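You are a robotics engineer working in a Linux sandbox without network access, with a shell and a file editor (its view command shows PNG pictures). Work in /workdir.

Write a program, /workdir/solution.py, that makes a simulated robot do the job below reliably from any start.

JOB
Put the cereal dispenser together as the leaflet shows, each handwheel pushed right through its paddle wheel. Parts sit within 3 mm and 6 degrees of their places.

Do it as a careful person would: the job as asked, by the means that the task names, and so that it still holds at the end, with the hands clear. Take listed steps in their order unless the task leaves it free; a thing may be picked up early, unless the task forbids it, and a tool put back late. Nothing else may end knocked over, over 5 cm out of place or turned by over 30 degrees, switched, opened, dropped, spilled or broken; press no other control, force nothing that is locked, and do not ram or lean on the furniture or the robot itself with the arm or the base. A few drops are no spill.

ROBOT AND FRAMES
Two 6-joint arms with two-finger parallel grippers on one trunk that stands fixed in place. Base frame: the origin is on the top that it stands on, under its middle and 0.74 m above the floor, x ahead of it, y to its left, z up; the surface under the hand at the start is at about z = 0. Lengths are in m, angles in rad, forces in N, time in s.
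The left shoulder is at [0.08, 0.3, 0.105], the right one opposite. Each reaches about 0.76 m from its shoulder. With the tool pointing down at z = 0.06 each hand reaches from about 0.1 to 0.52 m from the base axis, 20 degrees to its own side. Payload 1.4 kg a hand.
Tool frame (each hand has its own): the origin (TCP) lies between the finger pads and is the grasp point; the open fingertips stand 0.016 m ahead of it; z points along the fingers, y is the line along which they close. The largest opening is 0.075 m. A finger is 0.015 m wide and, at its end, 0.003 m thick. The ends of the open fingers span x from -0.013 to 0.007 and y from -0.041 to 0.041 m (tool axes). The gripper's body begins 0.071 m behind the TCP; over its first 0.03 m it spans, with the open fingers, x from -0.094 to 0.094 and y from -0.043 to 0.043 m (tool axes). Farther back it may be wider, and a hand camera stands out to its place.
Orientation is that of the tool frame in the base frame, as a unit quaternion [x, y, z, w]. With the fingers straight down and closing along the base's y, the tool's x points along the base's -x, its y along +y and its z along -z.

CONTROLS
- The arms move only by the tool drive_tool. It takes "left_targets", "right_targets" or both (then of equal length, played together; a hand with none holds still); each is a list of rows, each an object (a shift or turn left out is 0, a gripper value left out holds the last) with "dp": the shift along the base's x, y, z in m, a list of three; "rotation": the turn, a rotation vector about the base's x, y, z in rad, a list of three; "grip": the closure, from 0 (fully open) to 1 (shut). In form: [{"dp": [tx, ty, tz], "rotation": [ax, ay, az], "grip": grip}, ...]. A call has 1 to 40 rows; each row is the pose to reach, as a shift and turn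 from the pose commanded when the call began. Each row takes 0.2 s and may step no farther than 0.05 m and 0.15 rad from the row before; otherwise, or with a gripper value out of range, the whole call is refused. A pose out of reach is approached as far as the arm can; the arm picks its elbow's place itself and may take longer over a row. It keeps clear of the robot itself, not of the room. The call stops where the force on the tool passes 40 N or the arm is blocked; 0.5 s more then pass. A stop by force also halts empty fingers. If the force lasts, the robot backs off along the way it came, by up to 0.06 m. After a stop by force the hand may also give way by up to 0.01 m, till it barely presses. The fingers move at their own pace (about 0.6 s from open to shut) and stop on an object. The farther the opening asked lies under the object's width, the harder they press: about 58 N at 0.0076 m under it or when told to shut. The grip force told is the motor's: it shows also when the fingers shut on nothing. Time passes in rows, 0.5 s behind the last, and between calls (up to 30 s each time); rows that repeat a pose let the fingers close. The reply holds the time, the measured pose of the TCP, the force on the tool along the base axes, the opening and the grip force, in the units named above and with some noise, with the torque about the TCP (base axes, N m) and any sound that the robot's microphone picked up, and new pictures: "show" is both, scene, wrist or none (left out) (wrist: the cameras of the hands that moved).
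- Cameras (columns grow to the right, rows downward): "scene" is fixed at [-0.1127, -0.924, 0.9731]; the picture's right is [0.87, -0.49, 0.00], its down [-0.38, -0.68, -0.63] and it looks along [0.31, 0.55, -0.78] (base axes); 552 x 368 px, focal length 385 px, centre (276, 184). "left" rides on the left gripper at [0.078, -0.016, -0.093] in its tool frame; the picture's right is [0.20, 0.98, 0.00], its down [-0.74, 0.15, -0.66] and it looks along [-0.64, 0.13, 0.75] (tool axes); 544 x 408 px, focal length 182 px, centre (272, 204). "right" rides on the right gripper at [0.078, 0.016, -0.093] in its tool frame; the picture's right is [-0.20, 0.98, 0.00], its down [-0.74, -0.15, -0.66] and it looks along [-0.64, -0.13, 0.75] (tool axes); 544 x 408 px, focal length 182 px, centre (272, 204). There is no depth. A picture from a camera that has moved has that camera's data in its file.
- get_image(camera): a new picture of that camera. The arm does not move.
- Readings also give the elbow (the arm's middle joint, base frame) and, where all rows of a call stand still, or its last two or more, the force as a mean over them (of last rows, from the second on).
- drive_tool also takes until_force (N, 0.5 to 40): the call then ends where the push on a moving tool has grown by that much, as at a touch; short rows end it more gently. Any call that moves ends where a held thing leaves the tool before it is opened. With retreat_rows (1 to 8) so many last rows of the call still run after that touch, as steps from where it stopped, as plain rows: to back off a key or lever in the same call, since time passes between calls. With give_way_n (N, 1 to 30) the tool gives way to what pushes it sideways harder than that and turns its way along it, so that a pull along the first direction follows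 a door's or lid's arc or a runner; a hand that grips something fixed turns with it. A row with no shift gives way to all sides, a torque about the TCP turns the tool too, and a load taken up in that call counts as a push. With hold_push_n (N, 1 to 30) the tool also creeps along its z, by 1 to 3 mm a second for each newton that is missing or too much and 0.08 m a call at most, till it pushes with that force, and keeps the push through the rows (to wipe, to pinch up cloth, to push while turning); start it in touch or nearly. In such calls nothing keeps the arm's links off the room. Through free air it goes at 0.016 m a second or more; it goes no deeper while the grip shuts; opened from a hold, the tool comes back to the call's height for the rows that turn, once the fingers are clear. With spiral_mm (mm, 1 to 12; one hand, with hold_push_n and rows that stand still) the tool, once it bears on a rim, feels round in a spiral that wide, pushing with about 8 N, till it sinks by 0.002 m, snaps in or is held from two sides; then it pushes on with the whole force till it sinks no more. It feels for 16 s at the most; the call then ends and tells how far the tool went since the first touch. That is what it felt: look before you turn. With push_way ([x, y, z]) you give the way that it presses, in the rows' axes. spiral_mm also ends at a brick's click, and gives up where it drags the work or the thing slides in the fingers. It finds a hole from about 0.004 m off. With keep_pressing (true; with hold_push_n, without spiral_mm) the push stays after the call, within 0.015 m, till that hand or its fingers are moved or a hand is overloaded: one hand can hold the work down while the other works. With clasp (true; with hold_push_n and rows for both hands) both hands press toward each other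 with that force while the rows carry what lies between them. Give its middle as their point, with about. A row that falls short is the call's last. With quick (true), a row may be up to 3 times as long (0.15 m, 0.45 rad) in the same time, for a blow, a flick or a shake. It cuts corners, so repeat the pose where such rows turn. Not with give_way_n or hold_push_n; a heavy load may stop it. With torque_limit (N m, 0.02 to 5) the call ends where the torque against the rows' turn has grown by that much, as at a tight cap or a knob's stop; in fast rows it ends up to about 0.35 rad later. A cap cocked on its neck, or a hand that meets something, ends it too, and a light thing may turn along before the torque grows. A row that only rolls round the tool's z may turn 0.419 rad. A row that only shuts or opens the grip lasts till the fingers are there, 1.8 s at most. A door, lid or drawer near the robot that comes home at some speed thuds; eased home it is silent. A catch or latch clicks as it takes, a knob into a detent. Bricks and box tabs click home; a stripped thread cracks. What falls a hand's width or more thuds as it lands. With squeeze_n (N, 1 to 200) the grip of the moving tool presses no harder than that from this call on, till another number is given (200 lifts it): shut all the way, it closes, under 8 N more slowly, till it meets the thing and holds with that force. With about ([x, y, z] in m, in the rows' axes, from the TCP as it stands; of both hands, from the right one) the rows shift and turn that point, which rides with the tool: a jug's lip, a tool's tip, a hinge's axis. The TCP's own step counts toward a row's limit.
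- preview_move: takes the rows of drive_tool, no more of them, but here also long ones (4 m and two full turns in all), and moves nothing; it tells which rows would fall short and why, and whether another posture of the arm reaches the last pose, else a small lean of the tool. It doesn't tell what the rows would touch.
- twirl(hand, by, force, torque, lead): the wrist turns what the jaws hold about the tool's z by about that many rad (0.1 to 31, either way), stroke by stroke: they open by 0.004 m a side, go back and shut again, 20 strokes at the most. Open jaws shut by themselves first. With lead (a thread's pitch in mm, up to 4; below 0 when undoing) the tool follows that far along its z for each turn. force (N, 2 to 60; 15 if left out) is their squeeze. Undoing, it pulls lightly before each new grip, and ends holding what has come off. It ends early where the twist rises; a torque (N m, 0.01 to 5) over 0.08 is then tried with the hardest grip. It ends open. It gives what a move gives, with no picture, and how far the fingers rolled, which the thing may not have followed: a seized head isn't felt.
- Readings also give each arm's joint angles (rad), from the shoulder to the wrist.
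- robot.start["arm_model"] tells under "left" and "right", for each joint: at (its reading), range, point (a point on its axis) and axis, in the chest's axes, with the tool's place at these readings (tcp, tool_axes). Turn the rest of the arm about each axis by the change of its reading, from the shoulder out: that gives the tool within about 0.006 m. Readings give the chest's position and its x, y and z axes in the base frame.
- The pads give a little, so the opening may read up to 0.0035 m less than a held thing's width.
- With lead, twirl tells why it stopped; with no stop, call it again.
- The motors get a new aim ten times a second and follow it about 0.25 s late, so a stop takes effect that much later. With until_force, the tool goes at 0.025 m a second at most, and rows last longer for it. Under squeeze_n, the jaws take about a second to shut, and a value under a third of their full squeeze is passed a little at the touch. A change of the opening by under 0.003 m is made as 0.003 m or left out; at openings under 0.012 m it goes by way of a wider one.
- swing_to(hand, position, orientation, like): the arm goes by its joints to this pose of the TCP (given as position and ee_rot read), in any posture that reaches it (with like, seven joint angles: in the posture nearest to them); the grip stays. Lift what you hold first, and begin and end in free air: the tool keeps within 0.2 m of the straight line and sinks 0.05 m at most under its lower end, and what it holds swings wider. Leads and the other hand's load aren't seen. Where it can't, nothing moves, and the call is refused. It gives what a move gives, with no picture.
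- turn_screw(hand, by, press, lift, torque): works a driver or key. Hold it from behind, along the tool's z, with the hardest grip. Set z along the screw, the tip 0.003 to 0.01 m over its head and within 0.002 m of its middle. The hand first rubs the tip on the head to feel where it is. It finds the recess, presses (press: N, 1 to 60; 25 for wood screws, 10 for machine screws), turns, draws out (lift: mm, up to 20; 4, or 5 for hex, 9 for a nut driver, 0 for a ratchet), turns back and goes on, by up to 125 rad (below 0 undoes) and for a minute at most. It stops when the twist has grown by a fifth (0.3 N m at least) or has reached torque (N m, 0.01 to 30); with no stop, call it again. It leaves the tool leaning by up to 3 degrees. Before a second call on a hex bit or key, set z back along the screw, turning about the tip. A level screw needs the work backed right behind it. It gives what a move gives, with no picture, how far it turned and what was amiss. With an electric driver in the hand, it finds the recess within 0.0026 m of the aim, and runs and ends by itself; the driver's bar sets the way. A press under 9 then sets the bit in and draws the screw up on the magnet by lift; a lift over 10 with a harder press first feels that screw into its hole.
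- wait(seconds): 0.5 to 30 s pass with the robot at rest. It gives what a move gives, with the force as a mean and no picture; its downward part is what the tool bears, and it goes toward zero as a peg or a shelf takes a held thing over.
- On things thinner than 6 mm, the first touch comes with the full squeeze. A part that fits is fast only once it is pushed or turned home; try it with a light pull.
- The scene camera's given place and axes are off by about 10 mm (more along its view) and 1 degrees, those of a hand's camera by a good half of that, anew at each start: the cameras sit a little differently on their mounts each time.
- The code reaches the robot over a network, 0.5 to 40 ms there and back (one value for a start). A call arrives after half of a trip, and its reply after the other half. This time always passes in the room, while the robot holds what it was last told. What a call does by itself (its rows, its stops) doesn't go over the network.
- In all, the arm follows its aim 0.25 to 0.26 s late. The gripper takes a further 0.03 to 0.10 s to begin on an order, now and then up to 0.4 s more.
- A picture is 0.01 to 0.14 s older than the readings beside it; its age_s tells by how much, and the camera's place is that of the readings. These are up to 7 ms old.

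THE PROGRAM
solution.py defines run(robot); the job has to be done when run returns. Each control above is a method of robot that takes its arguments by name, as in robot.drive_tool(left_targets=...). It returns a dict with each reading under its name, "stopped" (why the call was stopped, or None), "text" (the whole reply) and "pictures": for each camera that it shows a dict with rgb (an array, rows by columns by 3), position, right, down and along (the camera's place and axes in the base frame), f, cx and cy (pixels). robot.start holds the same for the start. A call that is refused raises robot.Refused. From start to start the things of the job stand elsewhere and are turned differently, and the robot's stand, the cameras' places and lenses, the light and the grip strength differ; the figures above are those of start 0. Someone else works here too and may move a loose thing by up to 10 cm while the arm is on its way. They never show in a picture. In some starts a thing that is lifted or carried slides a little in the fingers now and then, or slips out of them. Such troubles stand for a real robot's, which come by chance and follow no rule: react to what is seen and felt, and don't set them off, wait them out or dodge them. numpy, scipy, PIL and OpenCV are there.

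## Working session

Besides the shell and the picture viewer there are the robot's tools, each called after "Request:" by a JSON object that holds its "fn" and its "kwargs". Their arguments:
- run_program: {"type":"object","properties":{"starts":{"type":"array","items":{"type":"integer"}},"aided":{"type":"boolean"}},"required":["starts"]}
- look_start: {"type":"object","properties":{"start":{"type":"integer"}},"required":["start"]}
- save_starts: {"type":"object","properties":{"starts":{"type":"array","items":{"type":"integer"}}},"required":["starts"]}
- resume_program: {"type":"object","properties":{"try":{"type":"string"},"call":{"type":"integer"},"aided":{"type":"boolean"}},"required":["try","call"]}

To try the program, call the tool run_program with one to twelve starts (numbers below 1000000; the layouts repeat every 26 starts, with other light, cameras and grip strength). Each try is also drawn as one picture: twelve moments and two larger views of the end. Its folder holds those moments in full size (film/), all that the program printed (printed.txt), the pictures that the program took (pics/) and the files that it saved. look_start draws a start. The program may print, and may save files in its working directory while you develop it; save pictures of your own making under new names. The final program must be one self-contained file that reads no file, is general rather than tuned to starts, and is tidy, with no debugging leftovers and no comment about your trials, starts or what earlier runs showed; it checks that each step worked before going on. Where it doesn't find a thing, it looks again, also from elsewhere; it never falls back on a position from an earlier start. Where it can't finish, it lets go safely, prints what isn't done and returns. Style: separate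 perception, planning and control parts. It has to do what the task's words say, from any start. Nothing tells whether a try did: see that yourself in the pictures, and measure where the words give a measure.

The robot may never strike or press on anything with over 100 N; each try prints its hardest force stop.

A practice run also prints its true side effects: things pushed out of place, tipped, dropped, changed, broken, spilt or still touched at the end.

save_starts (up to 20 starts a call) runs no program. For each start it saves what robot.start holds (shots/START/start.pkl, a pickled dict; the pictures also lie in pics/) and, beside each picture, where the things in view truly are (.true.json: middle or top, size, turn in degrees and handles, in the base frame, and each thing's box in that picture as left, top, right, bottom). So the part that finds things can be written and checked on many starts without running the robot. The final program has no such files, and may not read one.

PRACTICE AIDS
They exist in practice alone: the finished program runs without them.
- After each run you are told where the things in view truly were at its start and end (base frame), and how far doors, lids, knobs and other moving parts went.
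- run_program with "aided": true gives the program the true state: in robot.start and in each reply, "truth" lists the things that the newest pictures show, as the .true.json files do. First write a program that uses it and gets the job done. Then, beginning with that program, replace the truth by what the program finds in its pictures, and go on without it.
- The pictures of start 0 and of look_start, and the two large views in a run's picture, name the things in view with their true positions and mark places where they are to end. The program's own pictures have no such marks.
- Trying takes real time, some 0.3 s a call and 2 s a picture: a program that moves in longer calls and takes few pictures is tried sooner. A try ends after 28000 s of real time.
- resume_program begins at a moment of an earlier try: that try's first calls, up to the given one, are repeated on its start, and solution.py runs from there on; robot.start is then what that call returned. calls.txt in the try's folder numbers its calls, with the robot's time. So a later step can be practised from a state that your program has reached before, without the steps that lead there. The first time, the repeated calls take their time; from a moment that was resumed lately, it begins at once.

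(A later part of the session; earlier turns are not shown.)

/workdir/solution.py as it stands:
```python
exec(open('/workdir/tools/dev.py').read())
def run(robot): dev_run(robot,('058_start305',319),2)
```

```bash
cd /workdir; ls; wc -l src/*; cat tools/devsol.py; cat tools/dev.py; cat tools/build.py; df -h . | tail -1
```

```text
old
pics
runs
shots
solution.py
src
start0
tools
view
   128 src/a_math.py
    99 src/b_shape.py
   103 src/c_arm.py
   211 src/d_parts.py
   293 src/e_fit.py
   241 src/f_world.py
   299 src/g_sight.py
   182 src/j_room.py
   513 src/k_plan.py
   162 src/m_control.py
   278 src/n_handle.py
   206 src/p_job.py
  2715 total
exec(open('/workdir/tools/dev.py').read())
def run(robot): dev_run(robot)
"""Dev harness: exec'd by solution.py. Logs calls, pictures and checkpoints."""
import os
os.environ['OMP_NUM_THREADS']='1'; os.environ['OPENBLAS_NUM_THREADS']='1'
import sys,pickle,time,json,io,types,copy
sys.path.insert(0,'/workdir/tools')
exec(open('/workdir/tools/dbg.py').read())
import sol
class Rec:
    def __init__(s,robot,n=0): s.r=robot; s.n=n; s.start=robot.start; s.Refused=robot.Refused; s.truth={}; s.T=None; s.t=0; s.last=None
    def __getattr__(s,k):
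        if k.startswith('__'): raise AttributeError(k)
        f=getattr(s.r,k)
        def g(**kw):
            r=f(**kw); s.n+=1; s.t=r.get('t',s.t); s.last=r
            if r.get('truth') and r.get('pictures'): s.T=r['truth']
            if k=='drive_tool':
                with open('moves.pkl','ab') as o: pickle.dump((s.n,kw,{a:b for a,b in r.items() if a not in('pictures','truth')}),o)
                if r['stopped'] or 'short' in r['text'] or 'sound' in r['text'].lower(): log('  TEXT',r['stopped'],' | '.join([l for l in r['text'].split('\n') if not l.startswith(('left_','right_','chest','t:','truth','left joints','right joints'))][:3]))
            return r
        return g
REC=None
World.caution=1.0; Part.sightings=Part.credit=Part.holes_seen=Part.times_moved=0; Part.fallen=Part.belied=Part.suspect=False; Part.home=property(lambda s:s.__dict__.get('home',s.local),lambda s,v:s.__dict__.__setitem__('home',v)); Part.grasp=None; Grasp.margins=1.0
def log(*a):
    with open('log.txt','a') as o: print('%3d %5.0f'%(REC.n,REC.t),*a,file=o)
class P(pickle.Pickler):
    def persistent_id(s,o):
        if isinstance(o,Rec): return 'robot'
        if isinstance(o,Kind): return 'kind:'+KN[id(o)]
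KN={}
KINDS={}
def kinds():
    if not KINDS:
        KINDS.update({'stand':stand_kind(),'tray':tray_kind(),'bridge':bridge_kind(),'chute':chute_kind(),'paddle wheel':paddle_kind(),'hopper':hopper_kind()})
        for c in('orange','green'): KINDS[c+' handwheel']=handwheel_kind(c); KINDS[c+' lid']=lid_kind(c)
    return KINDS
class U(pickle.Unpickler):
    def persistent_load(s,p): return REC if p=='robot' else kinds()[p[5:]]
def dumps(o,world):
    KN.update({id(p.kind):p.name for p in world.parts}); b=io.BytesIO(); P(b).dump(o); return b.getvalue()
def loads(b):
    o=U(io.BytesIO(b)).load()
    if isinstance(o,tuple): o[0].__dict__.setdefault('bare_spots',[])
    if isinstance(o,Job):
        o.world.setbacks=[x if isinstance(x,tuple) else (x,1.8) for x in o.world.__dict__.get('setbacks',[])]
        if hasattr(o,'arms'):
            o.hands={}
            for n,a in o.__dict__.pop('arms').items():
                h=o.hands[n]=Hand.__new__(Hand); h.__dict__.update(world=o.world,eyes=o.eyes,name=n,arm=a,tool=a.tool,gripped=None); a.__dict__.setdefault('vigour',np.ones(6))
        o.__dict__.setdefault('shaken',[]); o.__dict__.setdefault('impasses',0)
        if o.planner:
            o.world.__dict__.setdefault('bare_spots',[])
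            for a,b in zip(o.planner.seats,leaflet_seats(o.world)): a.__dict__.update({k:v for k,v in b.__dict__.items() if k not in("part","support") and not(k=='sound' and hasattr(a,k))})
    return o
def checkpoint(job,tag=''):
    for h in job.hands.values(): h.arm.reply={k:v for k,v in h.arm.reply.items() if k!='pictures'}
    v=job.eyes.views; job.eyes.views={}
    open('cp_%d.pkl'%REC.n,'wb').write(dumps(job,job.world)); log('CHECKPOINT',tag); job.eyes.views=v
def short(p): return ''.join(w[:2] for w in p.name.split())
def true_of(p,W):
    T=getattr(REC,'T',None)
    if not T: return None
    REC.truth.update({t['name']:t for t in T if 'stand' in t['name']}); st=REC.truth.get('dispenser stand'); c=[t for t in T if TN.get(t['name'])==p.name]
    if not c or not st: return None
    S=frame((*st['centre'][:2],0),rot_z(st['yaw']*DEG)); m=carry(inverse(W.named('stand')[0].pose()),p.middle())
    t=min(c,key=lambda t:norm(carry(inverse(S),np.array(t['centre']))-m))
    return carry(inverse(S),np.array(t['centre'])),t,st,m
def truth(p,W):
    r=true_of(p,W)
    if r is None: return ''
    x,t,st,m=r
    return 'T %s yaw %d tilt %d z %s bel %s st %s'%((x/MM).round(1),t['yaw']-st['yaw'],t['tilt'],t['foot_top_z'],((m-x)/MM).round(0),st['centre'][:2])
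def wrap(cls,name,after=None,before=None):
    f=getattr(cls,name)
    def g(self,*a,**k):
        if before: before(self,*a,**k)
        r=f(self,*a,**k)
        if after: after(self,r,*a,**k)
        return r
    setattr(cls,name,g)
class Enough(Exception): pass
sol.print=lambda *a,**k: None if str(a[0]).startswith('Trying') else print(*a,**k)
def hook(steps):
    study=Eyes.study
    def study2(self,camera,picture,watched=()):
        T=getattr(REC,'T',None) if REC.n else REC.start.get('truth')
        with open('look_%d_%s.pkl'%(REC.n,camera),'wb') as o: o.write(dumps((self.world,camera,{**picture,'rgb':cv2.imencode('.png',picture['rgb'])[1]},list(watched),T),self.world))
        t=time.time(); tried={}; fol=Sight.follow; known=set(self.world.known())
        def fol2(s,part,w):
            f=fol(s,part,w); tried[part]=f; return f
        Sight.follow=fol2
        try: s=study(self,camera,picture,watched)
        finally: Sight.follow=fol
        out=''
        for p in self.world.parts:
            f=s.fits.get(p) or tried.get(p)
            if f is not None and (p in watched or f is not tried.get(p) or (p not in s.fits and p.misses)):
                out+=' %s%s %.2f/%d'%('!' if p not in s.fits else '+' if f is not tried.get(p) else '',short(p),f.support,f.size)
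            if self.robot is not None and self.world.rests and (p in known)!=p.known: log('FOUND' if p.known else 'LOST',p.name,camera,(p.middle()/MM).round(),truth(p,self.world))
        log(' look',camera,out)
        return s
    Eyes.study=study2
    def gl(self,r,targets,*a,**k):
        e=offset(targets[-1],self.tool.pose()); R=targets[-1][:3,:3]
        log('  glide err',(R@e[:3]/MM).round(1),(R@e[3:]/DEG).round(1),'F',self.reply[self.hand+'_contact_force'])
    wrap(Arm,'glide',gl); wrap(Arm,'haul',gl)
    wrap(Arm,'grip',lambda self,r,o:log('  grip %.0f -> %.1f'%(o/MM,self.tool.opening/MM)))
    wrap(Seat,'misfit',lambda self,r,gap:log('   misfit@%.0f %.1f %.1f'%(gap/MM,r[0]/MM,r[1]/MM),(offset(self.pose_at(gap),self.part.pose())/spread(1,1)).round(1)))
    wrap(Arm,'sweep',lambda self,r,p:log('  circle',len(p),'F',self.reply[self.hand+'_contact_force']))
    wrap(Job,'verify',None,lambda self,seat,shown:log('  verify',short(seat.part),shown,'%.2f'%seat.fault()))
    def done(self,r,m):
        p=m.part; log('  DONE',p.name,(offset(m.seat.local,p.local)/spread(1,1)).round(1) if m.seat and p.parent else '',truth(p,self.world))
    def mv(self,m):
        REC.move=m; log('MOVE',m.part.name,m.take.hand,'%.1f'%m.cost,'seat' if m.seat else m.put.place.pose[:2,3],joints_for(m.take.hand,m.take.tool)/DEG//1,joints_for(m.put.hand,m.put.tool)/DEG//1,'plan %.0fs'%(time.process_time()-REC.t0))
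    wrap(Job,'carry_out',done,mv)
    def st(self):
        checkpoint(self); REC.t0=time.process_time(); REC.steps=getattr(REC,'steps',0)+1 if 'steps' in REC.__dict__ else 1
        if REC.steps>steps: raise Enough()
    wrap(Job,'step',None,st)
    wrap(Hand,'push_again',lambda self,r,seat,hold:log('  PUSHED',seat.part.name),lambda self,seat,hold:log('PUSH',seat.part.name,self.name,joints_for(self.name,hold)/DEG//1))
    def rec(self):
        m=REC.__dict__.get('move'); log('TROUBLE',sys.exc_info()[1],truth(m.part,self.world) if m else '')
    wrap(Job,'recover',None,rec)
def dev_run(robot,resume=None,steps=99):
    global REC
    hook(steps); REC=Rec(robot,resume[1] if resume else 0)
    if resume:
        job=loads(open(min(glob.glob('/workdir/runs/%s*/cp_%d.pkl'%resume),key=len),'rb').read()); Job.survey=lambda s:None
        job.eyes.views={h:View(pickle.load(open('/workdir/shots/0/start.pkl','rb'))['pictures'][h]) for h in SIDES}
    else: job=Job(REC)
    try:
        try: job.assemble(); log('FINISHED')
        except (DeadEnd,Trouble,robot.Refused) as r: log('STOPPING',r)
        job.finish(); job.eyes.look('scene')
        for s in job.planner.seats if job.planner else ():
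            r=true_of(s.part,job.world)
            if r is not None:
                want=carry(s.pose(at()),s.part.kind.middle); log('END',short(s.part),((r[0]-want)/MM).round(1),'yaw',(r[1]['yaw']-r[2]['yaw']+45)%90-45,'tilt',r[1]['tilt'],'bel %.2f'%(s.fault() if s.taken() else 9))
    except Enough: pass
import glob
def source(): return ''.join(open(f).read() for f in sorted(glob.glob('/workdir/src/*.py')))
if __name__=='__main__': open('/workdir/tools/sol.py','w').write(source())
/dev/vda        252G   15G   67G  19% /
```

```bash
cd /workdir; cat src/p_job.py
```

```text
# ======================================================================================
# The job: looking round, moving one part after the other, and coping with troubles
# ======================================================================================

SURVEY = {"left": (-55, -10), "right": (65, 25, -25, -70)}
WHOLE_TABLE = np.mgrid[0.08:0.5:0.05, -0.85:0.36:0.05, 0.02:1].reshape(3, -1).T
MOST_STEPS, MOST_IMPASSES, DOUBTFUL = 70, 3, 0.95


def overview(hand, azimuth):
    """A tool pose near the shoulder from which the camera sees much of the table."""
    return tool_pose(hand, posture(hand, azimuth * DEG, np.array(0.17), np.array(0.205), 20 * DEG))


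class Job:
    def __init__(self, robot):
        self.world = World(robot.start)
        self.eyes = Eyes(robot, self.world)
        self.hands = {name: Hand(robot, self.world, self.eyes, name) for name in SIDES}
        self.planner, self.shaken, self.impasses = None, [], 0
        for camera in ("scene", "left", "right"):
            self.eyes.study(camera, robot.start["pictures"][camera])

    def survey(self):
        for hand in self.hands.values():
            hand.rise()
        for name, azimuths in SURVEY.items():
            for k, azimuth in enumerate(azimuths):
                self.hands[name].go(overview(name, azimuth), WIDEST * (1 - k % 2 * 0.6))
                self.hands[name].look()
            self.hands[name].park()
        self.eyes.look("scene")
        self.search()
        self.world.drop_spares()
        self.world.rests = [(part.pose() @ at(0, 28, -7), (16, 7, 10)) for part in self.world.known() if "handwheel" in part.name]
        self.planner = Planner(self.world)

    def look_from(self, candidates, visited, watched=()):
        """Looks from the first of the lookouts that a hand gets to."""
        for _, name, pose in candidates[:3]:
            visited.append((name, pose))
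            with suppress(Trouble):
                self.hands[other(name)].park()
                self.hands[name].go(pose, WIDEST)
                return self.hands[name].look(watched).fits
        return {}

    def search(self):
        """Looks from one place after another for the parts whose places are not known."""
        visited = []
        for count in range(1, 15):
            if not self.world.missing():
                break
            nearness = [np.exp(-(norm((WHOLE_TABLE - part.middle())[:, :2]) / (0.06 if part.known else 0.12)) ** 2)
                        for part in self.world.missing() if part.pose()[:2, 3].any()]
            odds = sum(near / (near.sum() + 0.1) for near in nearness) + np.full(len(WHOLE_TABLE), 0.25 / len(WHOLE_TABLE))
            self.look_from(lookouts(self.world, WHOLE_TABLE, odds, visited), visited)
            if count % 4 == 0:
                self.eyes.look("scene")

    def inspect(self, seats, visited):
        """Looks at seated parts from where they show best. Tells which of them showed."""
        parts = [seat.part for seat in seats]
        near = lookouts(self.world, np.array([part.middle() for part in parts]), np.ones(len(parts)), visited)[:40]
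        shown = lambda entry: entry[0] * np.minimum(self.eyes.would_show(*entry[1:], parts), 120).sum()
        return set(self.look_from(sorted(near, key=shown, reverse=True), visited, parts))

    def verify(self, seat, shown):
        """Looks at a seated part from one side after another, and reopens the seat if two views show it to be off."""
        part, visited, good, bad = seat.part, [], 0, 0
        for looks_left in range(4, -1, -1):
            if shown:
                off = seat.fault() > DOUBTFUL
                good, bad = good + (not off), bad + off
            if bad > 1 or good >= seat.views + bad or not looks_left:
                break
            shown = part in self.inspect([seat], visited)
        part.suspect, seat.sound = False, bad <= min(good, 1)
        if not shown and part.misses > 2:
            self.world.lose(part)
            raise Change(f"the {part.name} is not in its place")
        if not seat.sound and part.times_moved < MOST_MOVES:
            part.unseat()
            raise Change(f"the {part.name} does not sit right")

    def carry_out(self, move):
        hand, part, hold = self.hands[move.put.hand], move.part, move.take
        self.hands[other(hand.name)].park()
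        try:
            if not part.held():
                hand.take(part, move.take)
            hold = move.put
            put = move.put if part is self.planner.stand else self.planner.as_held(move)
            if put is None:
                raise Trouble(f"the {part.name} cannot be put there as it is held")
            part.relabel(put.tool @ part.local, put.place.pose)
            shown = hand.put(part, put, move.seat)
        except Trouble as trouble:
            self.world.setbacks.append((hold, trouble.gravity))
            raise
        part.times_moved += 1
        if move.seat:
            if move.seat.shallow:
                self.shaken = [seat for seat in self.planner.seats if "handwheel" in seat.part.name and seat.taken()]
            self.verify(move.seat, shown)

    def recover(self):
        """After a trouble, finds out whether the hands still have what they held."""
        for part in self.world.held():
            hand = self.hands[part.parent.hand]
            hand.look([part])
            hand.look([part])
            if hand.has_lost(part):
                self.world.lose(part)
            elif part is self.planner.stand:
                with suppress(Trouble):
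                    hand.let_go(part, None)
        self.eyes.look("scene")

    def push_handwheels(self):
        """Gives the handwheels a last push, as the work above them shakes them outward."""
        while self.shaken:
            seat = self.shaken.pop()
            for name, touch in islice(self.planner.pushes(seat), 1):
                self.hands[other(name)].park()
                self.hands[name].push_again(seat, touch)

    def last_check(self):
        """Looks over the whole dispenser, and again at each part on its outside that seems to have shifted."""
        seats, visited, shown = self.planner.seats, [], set()
        for _ in range(3):
            shown |= self.inspect([seat for seat in seats if seat.part not in shown and seat.part.name != "paddle wheel"] or seats, visited)
        for seat in seats:
            if "lid" in seat.part.name or "handwheel" in seat.part.name:
                self.verify(seat, seat.part in shown)

    def look_afresh(self, seats):
        """With no move in sight, distrusts what is believed of the loose parts, and most that of the next one."""
        self.impasses += 1
        if self.impasses > MOST_IMPASSES or self.world.held():
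            raise DeadEnd(f"the hands find no way to put the {seats[0].part.name} in")
        for seat in seats:
            seat.part.sightings = 0
        self.world.forget(seats[0].part)
        self.eyes.look("scene")

    def step(self):
        """Does the next thing that is to be done. Tells whether there was one."""
        if not self.world.held():
            self.search()
            for seat in self.planner.seats:
                if seat.part.suspect and seat.taken():
                    self.verify(seat, False)
        if not self.planner.open_seats():
            self.push_handwheels()
            self.last_check()
            return False
        move = self.planner.next_move()
        if move is None:
            self.look_afresh(self.planner.open_seats())
        else:
            self.carry_out(move)
        return True

    def assemble(self):
        self.survey()
        for _ in range(MOST_STEPS):
            try:
                if not self.step():
                    return
            except Trouble as trouble:
                print(f"Trying again, as {trouble}.")
                self.recover()
        raise DeadEnd("too many attempts have failed")

    def finish(self):
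        """Lays down what is still held, takes the hands away, has a last look and tells what is not done."""
        for _ in range(3):
            for part in self.world.held():
                move = next(filter(self.planner.has_routes, self.planner.lay_down(part)), None)
                if move:
                    with suppress(Trouble):
                        self.carry_out(move)
        for hand in self.hands.values():
            with suppress(Trouble):
                hand.park()
        if self.planner is None:
            print("Not done: nothing has been put together.")
            return
        with suppress(Trouble):
            self.hands["left"].go(overview("left", -70), WIDEST)
            self.hands["left"].look()
        undone = [seat.part.name for seat in self.planner.seats if not (seat.taken() and seat.sound)]
        print(f"Not done, or not in its place: {', '.join(undone)}." if undone else "The dispenser is put together.")


def run(robot):
    job = Job(robot)
    try:
        job.assemble()
    except (DeadEnd, Trouble) as reason:
        print(f"Stopping, as {reason}.")
    finally:
        job.finish()
```

```bash
cd /workdir; python3 tools/build.py; cp tools/devsol.py solution.py; cp -r src old/src060; cat src/m_control.py src/n_handle.py
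```

```text
# ======================================================================================
# Control: moving an arm and its fingers
# ======================================================================================

TREMOR = np.array([1.3, 1.0, -1.0, 1.0, 1.0, 1.0])
ROW_SHIFT, ROW_TURN, MOST_ROWS, STOP_GAP = 0.048, 0.145, 40, 1.2 * DEG


class Trouble(Exception):
    """Something did not work as planned; the gravity tells how much that speaks against trying it the same way again."""

    gravity = 1.8


class Change(Trouble):
    """A thing has moved or slipped, so the plan no longer holds."""

    gravity = 0.6


class Cramped(Trouble):
    """A row came too near the robot itself, or a joint's stop."""


class DeadEnd(Exception):
    """The job cannot be finished."""


def dead_bands(q):
    """How far each joint's aim has to lead before it moves; shoulder and elbow stick more as they bear more."""
    upper = UPPER_ARM * np.sin(q[..., 1])
    fore = (rot_y(q[..., 1] + q[..., 2] - np.pi / 2) @ FOREARM)[..., 0]
    bands = np.zeros(q.shape) + [0.4, 0.45, 0.75, 1.42, 1.0, 0.78]
    bands[..., 1] += np.abs(4.5 * upper + 3.0 * fore + 0.1)
    bands[..., 2] += np.abs(2.1 * fore)
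    return bands * DEG


def paced(q, durations):
    """Resamples postures so that each step lasts one row; the durations of the given steps are in rows."""
    clock = np.r_[0, np.cumsum(durations + 1e-9)]
    ticks = np.linspace(0, clock[-1], int(np.ceil(clock[-1])) + 1)[1:]
    return np.stack([np.interp(ticks, clock, joint) for joint in q.T], 1)


class Arm:
    """Drives one arm to true poses. Its aim is the posture last commanded, as the motors read it."""

    def __init__(self, robot, world, hand):
        self.robot, self.world, self.hand, self.tool = robot, world, hand, world.tools[hand]
        self.aim, self.reply, self.vigour = self.tool.q.copy(), robot.start, np.ones(6)

    def send(self, rows, grip=None):
        base, poses = tool_pose(self.hand, self.aim), tool_pose(self.hand, rows)
        targets = [{"dp": (pose[:3, 3] - base[:3, 3]).tolist(), "rotation": rot_log(pose[:3, :3] @ base[:3, :3].T).tolist()}
                   for pose in poses]
        if grip is not None:
            targets[0]["grip"] = float(np.clip(1 - grip / WIDEST, 0, 1))
        try:
            self.reply = self.robot.drive_tool(**{self.hand + "_targets": targets})
        except self.robot.Refused as refusal:
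            raise Trouble(f"a move was refused: {refusal}") from refusal
        self.world.note(self.reply)
        self.aim = self.tool.q.copy()
        if self.reply["stopped"]:
            raise Trouble(f"the {self.hand} arm {self.reply['stopped']}")
        if "short by" in self.reply["text"]:
            raise Cramped(f"the {self.hand} arm does not reach there")
        self.aim = rows[-1].copy()

    def readings_for(self, pose):
        """The joints' readings for a true pose. Where a joint is at its stop, the tool leans rather than leave its place."""
        q, error = joints_for(self.hand, pose) - self.tool.misreading(), self.tool.misreading()
        free = (q > LOWER + STOP_GAP) & (q < UPPER - STOP_GAP)
        q = np.clip(q, LOWER + STOP_GAP, UPPER - STOP_GAP)
        for _ in range(0 if free.all() else 4):
            reached, weights = tool_pose(self.hand, q + error), 1 / spread(1, 3)
            slopes = jacobian(self.hand, q + error, reached)[:, free] * weights[:, None]
            q[free] += np.linalg.lstsq(slopes, offset(reached, pose) * weights, rcond=1e-3)[0]
        return q

    def drive(self, rows, grip=None):
        """Runs through postures, as the motors read them, with more rows where a step is too long."""
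        steps, rows = [], np.clip(rows, LOWER + STOP_GAP, UPPER - STOP_GAP)
        for a, b in zip([self.aim, *rows], rows):
            poses = tool_pose(self.hand, np.array([a, b]))
            count = int(max(apart(*poses) / ROW_SHIFT, angle_between(*poses) / ROW_TURN)) + 1
            steps += list(np.linspace(a, b, count + 1)[1:])
        for chunk in np.array_split(np.array(steps), (len(steps) - 1) // MOST_ROWS + 1):
            self.send(chunk, grip)

    def trembling(self, rows, tail, strength=1.0):
        """Adds the small to and fro that frees the joints from their friction, dying away over the tail."""
        sizes = strength * np.r_[np.full(len(rows), 1.65), np.linspace(1.95, 1.05, tail), 0]
        rows = np.concatenate([rows, np.repeat(rows[-1:], tail + 1, 0)])
        return rows + (sizes * (-1) ** np.arange(len(rows)))[:, None] * TREMOR * self.vigour * dead_bands(rows)

    def learn_from_rest(self):
        """In free air and after a tremor the arm should rest where it is aimed; a joint that stuck needs more vigour."""
        errors = self.tool.q - self.aim
        self.vigour = np.clip(self.vigour + 0.15 * ramp(np.abs(errors), 0.25 * DEG, 0.5 * DEG) - 0.03, 0.95, 1.35)
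        self.aim += errors * (0.6 + 0.35 * ramp(np.abs(errors), 1 * DEG, 2.5 * DEG))

    def travel(self, path, body, grip=None, settle=False):
        """Follows true postures, slower where little room is left and toward the ends."""
        q = dense(path, 0.006)
        poses = tool_pose(self.hand, q)
        turns_by = angle_between(poses[1:], poses[:-1])
        strides = np.maximum(apart(poses[1:], poses[:-1]), 0.2 * turns_by)
        gone = np.cumsum(strides)
        speeds = np.minimum(np.clip(0.8 * body.clearance(q[1:]), 0.011, 0.04), 0.01 + 0.6 * np.minimum(gone, gone[-1] - gone))
        rows = paced(q, np.maximum(strides / speeds, np.maximum(turns_by, np.abs(np.diff(q, axis=0)).max(1)) / 0.125))
        lead = 0.8 * dead_bands(rows) * np.tanh(np.diff(rows, axis=0, prepend=q[:1]) / 0.006)
        rows = rows - self.tool.misreading()
        self.drive(np.concatenate([rows + lead, self.trembling(rows[-1:], 7) if settle else rows[-1:] + lead[-1:]]), grip)
        self.aim = np.clip(self.aim, self.tool.q - 3 * DEG, self.tool.q + 3 * DEG)
        if settle:
            self.learn_from_rest()

    def glide(self, targets, step=4 * MM, tail=8, free=True):
        """Moves the tool straight through true poses, freed from friction."""
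        poses = [self.tool.pose()]
        for target in targets:
            start = poses[-1]
            count = int(max(apart(start, target), 0.12 * angle_between(start, target)) / step) + 1
            poses += [blend(start, target, share) for share in np.linspace(0, 1, count + 1)[1:]]
        rows = np.array([self.readings_for(pose) for pose in poses[1:]])
        lead = 0.2 * dead_bands(rows) * np.tanh(np.diff(rows, axis=0, prepend=self.tool.q[None]) / 0.006)
        lead[-1] = 0
        try:
            self.drive(self.trembling(rows + lead, tail))
        except Cramped:
            self.drive(self.trembling(rows[np.argmin(norm(rows - self.aim)):], tail, 0.45))
        if free:
            if apart(self.tool.pose(), poses[-1]) > 6 * MM and norm(self.reply[self.hand + "_contact_force"]) > 12:
                raise Trouble(f"the {self.hand} hand has met something")
            self.learn_from_rest()

    def sweep(self, poses):
        """Leads the tool through true poses that lie close together, one for each row."""
        self.drive(self.trembling(joints_for(self.hand, poses) - self.tool.misreading(), 2))

    def haul(self, path):
        """Moves the tool along true poses against a drag, aiming ahead by as much as the soft joints give."""
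        lead, k = np.zeros(6), 0
        for _ in range(len(path) + 14):
            wanted = self.readings_for(path[k])
            self.drive(np.linspace(self.aim, wanted + lead, 4)[1:])
            lead = np.clip(lead + 0.8 * (wanted - self.tool.q), -30 * DEG, 30 * DEG)
            behind = apart(self.tool.pose(), path[k])
            if (k == len(path) - 1 and behind < 5 * MM) or norm(self.reply[self.hand + "_contact_force"]) > 30:
                break
            k = min(k + (behind < 0.012), len(path) - 1)

    def relax(self):
        count = int(np.abs(self.aim - self.tool.q).max() / (3 * DEG)) + 1
        self.drive(np.linspace(self.aim, self.tool.q, count + 1)[1:])

    def grip(self, opening):
        self.send(self.aim[None], opening)


# ======================================================================================
# Control: taking a part, putting it in its place and checking that it is there
# ======================================================================================

PRESS = 2.5 * MM


class Hand:
    """One arm, guided by the eyes."""

    def __init__(self, robot, world, eyes, name):
        self.world, self.eyes, self.name = world, eyes, name
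        self.arm, self.tool = Arm(robot, world, name), world.tools[name]
        self.gripped = None

    def look(self, watched=()):
        return self.eyes.look(self.name, watched)

    def body(self, opening=0.0):
        return present_body(self.world, self.name, opening)

    def go(self, goal, grip=None, settle=False, short=0.0):
        """Goes to a tool pose, or stops that far short of it. Tells whether there was a way to go."""
        body = self.body(grip or 0.0)
        path = Route(body, self.tool.joints(), joints_for(self.name, goal)).find()
        if path is None:
            raise Trouble(f"the {self.name} arm finds no clear way")
        path = dense(path, 0.01)
        count = np.flatnonzero(apart(tool_pose(self.name, path), goal) >= short).max(initial=0)
        if count:
            self.arm.travel(path[:count + 1], body, grip, settle)
        return count > 0

    def park(self):
        if np.abs(self.tool.joints() - PARKED[self.name]).max() > 8 * DEG:
            self.go(tool_pose(self.name, PARKED[self.name]))

    def rise(self):
        """Goes straight up from the start, over everything that stands on the table."""
        start = self.tool.pose()
        outward = unit((start[:3, 3] - arm_root(self.name)) * [1, 1, 0])
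        pitched = rot_exp(np.cross(outward, UP) * 22 * DEG) @ start[:3, :3]
        poses = np.array([start, shifted(start, 0.015 * UP), frame(start[:3, 3] + 0.1 * UP - 0.04 * outward, pitched)])
        self.arm.travel(joints_for(self.name, poses), self.body())

    def withdraw(self, shift):
        self.arm.glide([shifted(self.tool.pose(), shift)], step=5 * MM, tail=3, free=False)

    def confirm(self, part, expected):
        """Makes sure that a part still lies where the plan has it. Tells whether it showed."""
        sight = self.look([part])
        if part.misses or not part.known:
            raise Change(f"the {part.name} is not where it was")
        part.relabel(part.pose(), expected)
        if apart(part.pose(), expected) > 0.012 or angle_between(part.pose(), expected) > 10 * DEG:
            raise Change(f"the {part.name} has moved")
        return part in sight.fits

    def approach(self, part, hold):
        """Brings the open hand over a part, with a look from a safe distance on the way."""
        relative = inverse(hold.place.pose) @ hold.tool
        hover = lambda: shifted(part.pose() @ relative, hold.back)
        shown = self.go(hover(), hold.grasp.opening, short=0.08) and self.confirm(part, hold.place.pose)
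        self.go(hover(), hold.grasp.opening, settle=True)
        for _ in range(3):
            if not (self.confirm(part, hold.place.pose) or shown):
                raise Trouble(f"the {part.name} does not show from above")
            if apart(self.tool.pose(), hover()) < 6 * MM:
                break
            self.arm.glide([hover()])
        return hover(), part.pose() @ relative

    def close_on(self, part, hover, target, grasp):
        self.arm.glide([hover, target], step=5 * MM)
        if apart(self.tool.pose(), target) > 1.5 * MM:
            self.arm.glide([target])
        self.arm.grip(0.0)
        if abs(self.tool.opening + 1.2 * MM - grasp.width) > 4 * MM:
            raise Trouble(f"the fingers did not close on the {part.name} as they should")

    def take(self, part, hold):
        hover, target = self.approach(part, hold)
        try:
            self.close_on(part, hover, target, hold.grasp)
        except Trouble:
            self.arm.relax()
            self.arm.grip(hold.grasp.opening)
            self.withdraw(hover[:3, 3] - self.tool.pose()[:3, 3])
            raise
        variants = part.kind.symmetries @ hold.grasp.pose
        actual = inverse(part.pose()) @ self.tool.pose()
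        nominal = variants[np.argmin(angle_between(variants, actual) + 10 * apart(variants, actual))]
        grasp = nudged(nominal, offset(nominal, actual) * [1, 0, 1, 0, 1, 0])
        part.put(self.tool, inverse(grasp), spread((2, 0.7, 2), (1.5, 3, 1.5)))
        part.grasp, self.gripped = hold.grasp, self.tool.opening
        self.withdraw(hold.place.way)
        self.watch_held(part)

    def watch_held(self, part, others=()):
        """Sees how a part sits in the fingers now, and whether some others have moved. Tells what showed."""
        part.loosen(spread((0.5, 0.2, 0.5), (0.3, 0.6, 0.3)))
        sight = self.look([part, *others])
        if part.misses == 1:
            sight = self.look([part, *others])
        if self.has_lost(part):
            raise Change(f"the {part.name} has slipped out of the fingers")
        return sight.fits

    def has_lost(self, part):
        return self.tool.opening < self.gripped - 5 * MM or (part.misses > 1 and self.tool.opening < 0.5 * self.gripped + 0.3 * MM)

    def carry_near(self, part, place):
        """Carries a part toward its place, and makes sure from a safe distance that nothing has moved there."""
        supports = [(support, support.pose()) for support in place.supports]
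        if self.go(shifted(place.pose, place.way) @ inverse(part.local), short=0.11):
            self.eyes.look("scene")
            self.watch_held(part, place.supports[-1:])
        if any(not support.known or apart(support.pose(), pose) > 0.015 for support, pose in supports):
            raise Change("the stand has moved")

    def vantage(self, part, seat):
        """A tool pose near the front of a seat from which its supports show past the held part, and whether they will."""
        front, body = seat.pose_at(norm(seat.way)) @ inverse(part.local), self.body()
        draws = np.random.default_rng(0).uniform(-1, 1, (2, 120, 3))
        tilts = Rotation.from_rotvec(draws[0] * np.linspace(-0.3, 0.55, 120).clip(0)[:, None]).as_matrix()
        poses = frame(front[:3, 3] + draws[1] * [0.065, 0.065, 0.02] + 0.035 * UP, tilts @ front[:3, :3])
        q = joints_for(self.name, poses)
        poses = poses[(body.spare(q) > 0.1) & (body.clearance(q) > 0.02)]
        shown = np.array([self.eyes.would_show(self.name, pose, seat.place().supports).sum() for pose in poses])
        for k in np.argsort(1500 * apart(poses, front) + 200 * angle_between(poses, front) - 80 * np.sqrt(np.minimum(shown, 200) / 30)):
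            if Route(body, *joints_for(self.name, np.array([poses[k], front]))).is_straight(0.01):
                return poses[k], shown[k] > 60
        return front, False

    def align(self, part, seat):
        """Brings a held part right in front of its seat, looking and correcting in turn, and asking less each time."""
        for slack in np.geomspace(1, 3.5, 14) * MM:
            ready = seat.depth + 0.02 * part.kind.radius + 2 * slack
            self.arm.glide([seat.pose_at(ready) @ inverse(part.local)])
            across, along = seat.misfit(ready)
            if across < slack and abs(along) < 2 * slack:
                self.watch_held(part)
                if part.misses > 1:
                    raise Trouble(f"it does not show how the {part.name} sits in the fingers")
                across, along = seat.misfit(ready)
                if across < 1.2 * slack and abs(along) < 3 * slack:
                    return
        raise Trouble(f"the {part.name} does not come in line with its place")

    def press(self, part, seat, aside, gap, feels, snug, enough):
        """Moves a held part on till that gap is left, feeling round where it bears on a rim. Tells if it got there."""
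        target = lambda beyond: shifted(seat.pose_at(gap or -beyond), aside * (gap > 0))
        self.arm.glide([target(PRESS) @ inverse(part.local)], step=2 * MM, tail=5, free=False)
        for inner, (outer, beyond) in zip([1 * MM, *feels[:, 0]], feels):
            if seat.misfit(gap)[1] < snug:
                break
            self.arm.sweep(seat.spiral(target(beyond), inner, outer) @ inverse(part.local))
        self.watch_held(part)
        return seat.misfit(gap)[1] < enough

    def nest(self, part, seat):
        """Sets a part between low rails: its far corner first, well inside, then against the rails, the held wall last."""
        half, hand = np.abs(part.kind.skin).max(0)[:2] / MM, inverse(part.local)[:2, 3] / MM
        sides, held = np.where(hand < 0, 1, -1), np.abs(hand) > 0.8 * half
        corner = at(*sides * half)
        for outward, height, rise in ((-4 - held, 11, 8), (-4 - held, -1.5, 8), (4.5, -1, 8), (4, -1, 5 * held), (1 + 2.5 * held, -1, -4 * held)):
            slopes = sides * rise / (2 * half)
            tipped = corner @ at(*sides * outward, height, rot_x(-slopes[1]) @ rot_y(slopes[0])) @ inverse(corner)
            self.arm.glide([seat.pose() @ tipped @ inverse(part.local)], step=2 * MM, tail=2, free=False)
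        self.watch_held(part)
        across, along = seat.misfit(0.0)
        return along < seat.snug or (along < seat.slack and across < seat.snug)

    def engage(self, part, seat):
        """Takes a part from right in front of its seat into it."""
        if not len(seat.feels):
            return self.nest(part, seat)
        aside = seat.next_aim() + seat.lead * self.tool.pose()[:3, 2] * [1, 1, 0]
        past_rim, home = seat.stages()
        if not self.press(part, seat, aside, *past_rim) or seat.upset() or not self.press(part, seat, aside, *home):
            return False
        across, along = seat.misfit(0.0)
        if along < seat.snug + 1 * MM and across < 4.5 * MM and not seat.upset():
            return True
        return self.press(part, seat, aside, *home) and not seat.upset()

    def insert(self, part, seat):
        front, supports = lambda: seat.pose_at(norm(seat.way)) @ inverse(part.local), seat.place().supports
        vantage, in_sight = self.vantage(part, seat)
        self.go(vantage)
        if not any(seen.seated() or seen in supports for seen in self.watch_held(part, supports[-1:])) and in_sight:
            raise Trouble(f"the place for the {part.name} does not show")
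        self.go(front(), settle=True)
        for _ in range(4 + 2 * seat.sideways):
            self.align(part, seat)
            if seat.upset():
                break
            if self.engage(part, seat):
                return
            self.withdraw((seat.depth + 3 * MM - seat.misfit(0.0)[1]) * seat.direction())
        seat.support.part.suspect = seat.upset() or not self.world.bears(seat.support.part)
        self.arm.glide([front()], tail=3)
        raise Trouble(f"the {part.name} does not go in")

    def centre(self, part, seat):
        """Draws the parts under a seated one back to the middle of their play."""
        if seat.shallow and norm(seat.off_centre()) > 0.8 * MM:
            self.arm.glide([shifted(seat.pose_at(-1 * MM), -seat.off_centre()) @ inverse(part.local)], tail=6, free=False)

    def set_down(self, part, place):
        tool = lambda shift: shifted(place.pose, shift) @ inverse(part.local)
        self.go(tool(place.way), settle=True)
        self.watch_held(part)
        for beyond in (1.5 * MM, 7 * MM):
            self.arm.glide([tool(-beyond * UP)], step=3 * MM, tail=4, free=False)
            if (part.pose() - place.pose)[2, 3] < 6 * MM:
                return
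        self.withdraw(place.way)
        raise Trouble(f"the {part.name} does not come down on the table")

    def slide(self, part, place):
        """Draws a heavy part over the table."""
        start = part.kind.level(part.pose())
        count = int(max(apart(start, place.pose), part.kind.radius * angle_between(start, place.pose)) / 0.01) + 1
        self.arm.haul([blend(start, place.pose, k / count) @ inverse(start) @ self.tool.pose() for k in range(1, count + 1)])
        part.loosen(spread((3, 1, 3), (2, 6, 2)))
        self.watch_held(part)

    def let_go(self, part, seat):
        self.arm.relax()
        self.arm.grip(part.grasp.release())
        if seat:
            part.sit(seat.support.part, seat.local, seat.play)
        else:
            part.lay(part.kind.level(part.pose()), 5, 4)

    def push_home(self, seat, holding, beyond):
        """Pushes with the fingers on a handwheel's knob, leaning as in that tool pose and aiming that far beyond its seat."""
        touch = touching(self.name, seat, holding)
        clear, pushed = (shifted(touch, gap * seat.direction()) for gap in (12 * MM + max(seat.misfit(0.0)[1], 0), -beyond))
        self.arm.glide([clear], tail=4)
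        self.arm.grip(PUSH_OPENING)
        self.arm.glide([pushed], step=2.5 * MM, tail=5, free=False)
        self.arm.glide([clear], tail=2, free=False)
        seat.part.sit(seat.support.part, seat.local, seat.play)

    def push_again(self, seat, touch):
        """Comes back to a seated handwheel and pushes it while it stands out; lightly at first, to keep its chute centred."""
        relative = inverse(seat.pose()) @ touch
        self.go(shifted(touch, STAND_OFF * seat.direction()), PUSH_OPENING, settle=True)
        for beyond in (-1.5 * MM, 1 * MM, 4 * MM):
            seat.part.loosen(spread((0, 3, 0), 0))
            shown = seat.part in self.look([seat.part]).fits
            chute_out = np.clip(seat.off_centre() @ seat.direction(), 0, 1.5 * MM)
            if shown and seat.misfit(0.0)[1] + chute_out < 1.3 * MM:
                break
            self.push_home(seat, seat.pose() @ relative, beyond + chute_out)
            self.withdraw((STAND_OFF - 12 * MM) * seat.direction())

    def put(self, part, hold, seat):
        """Brings a held part to its place and lets go. Tells whether it then showed."""
        if seat:
            self.carry_near(part, hold.place)
            self.insert(part, seat)
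            self.centre(part, seat)
        elif hold.place.way.any():
            self.carry_near(part, hold.place)
            self.set_down(part, hold.place)
        else:
            self.slide(part, hold.place)
        self.let_go(part, seat)
        if seat and "handwheel" in part.name:
            self.push_home(seat, self.tool.pose(), 8 * MM)
            self.arm.grip(part.grasp.release())
        self.withdraw(hold.back)
        return part in self.look([part]).fits
```

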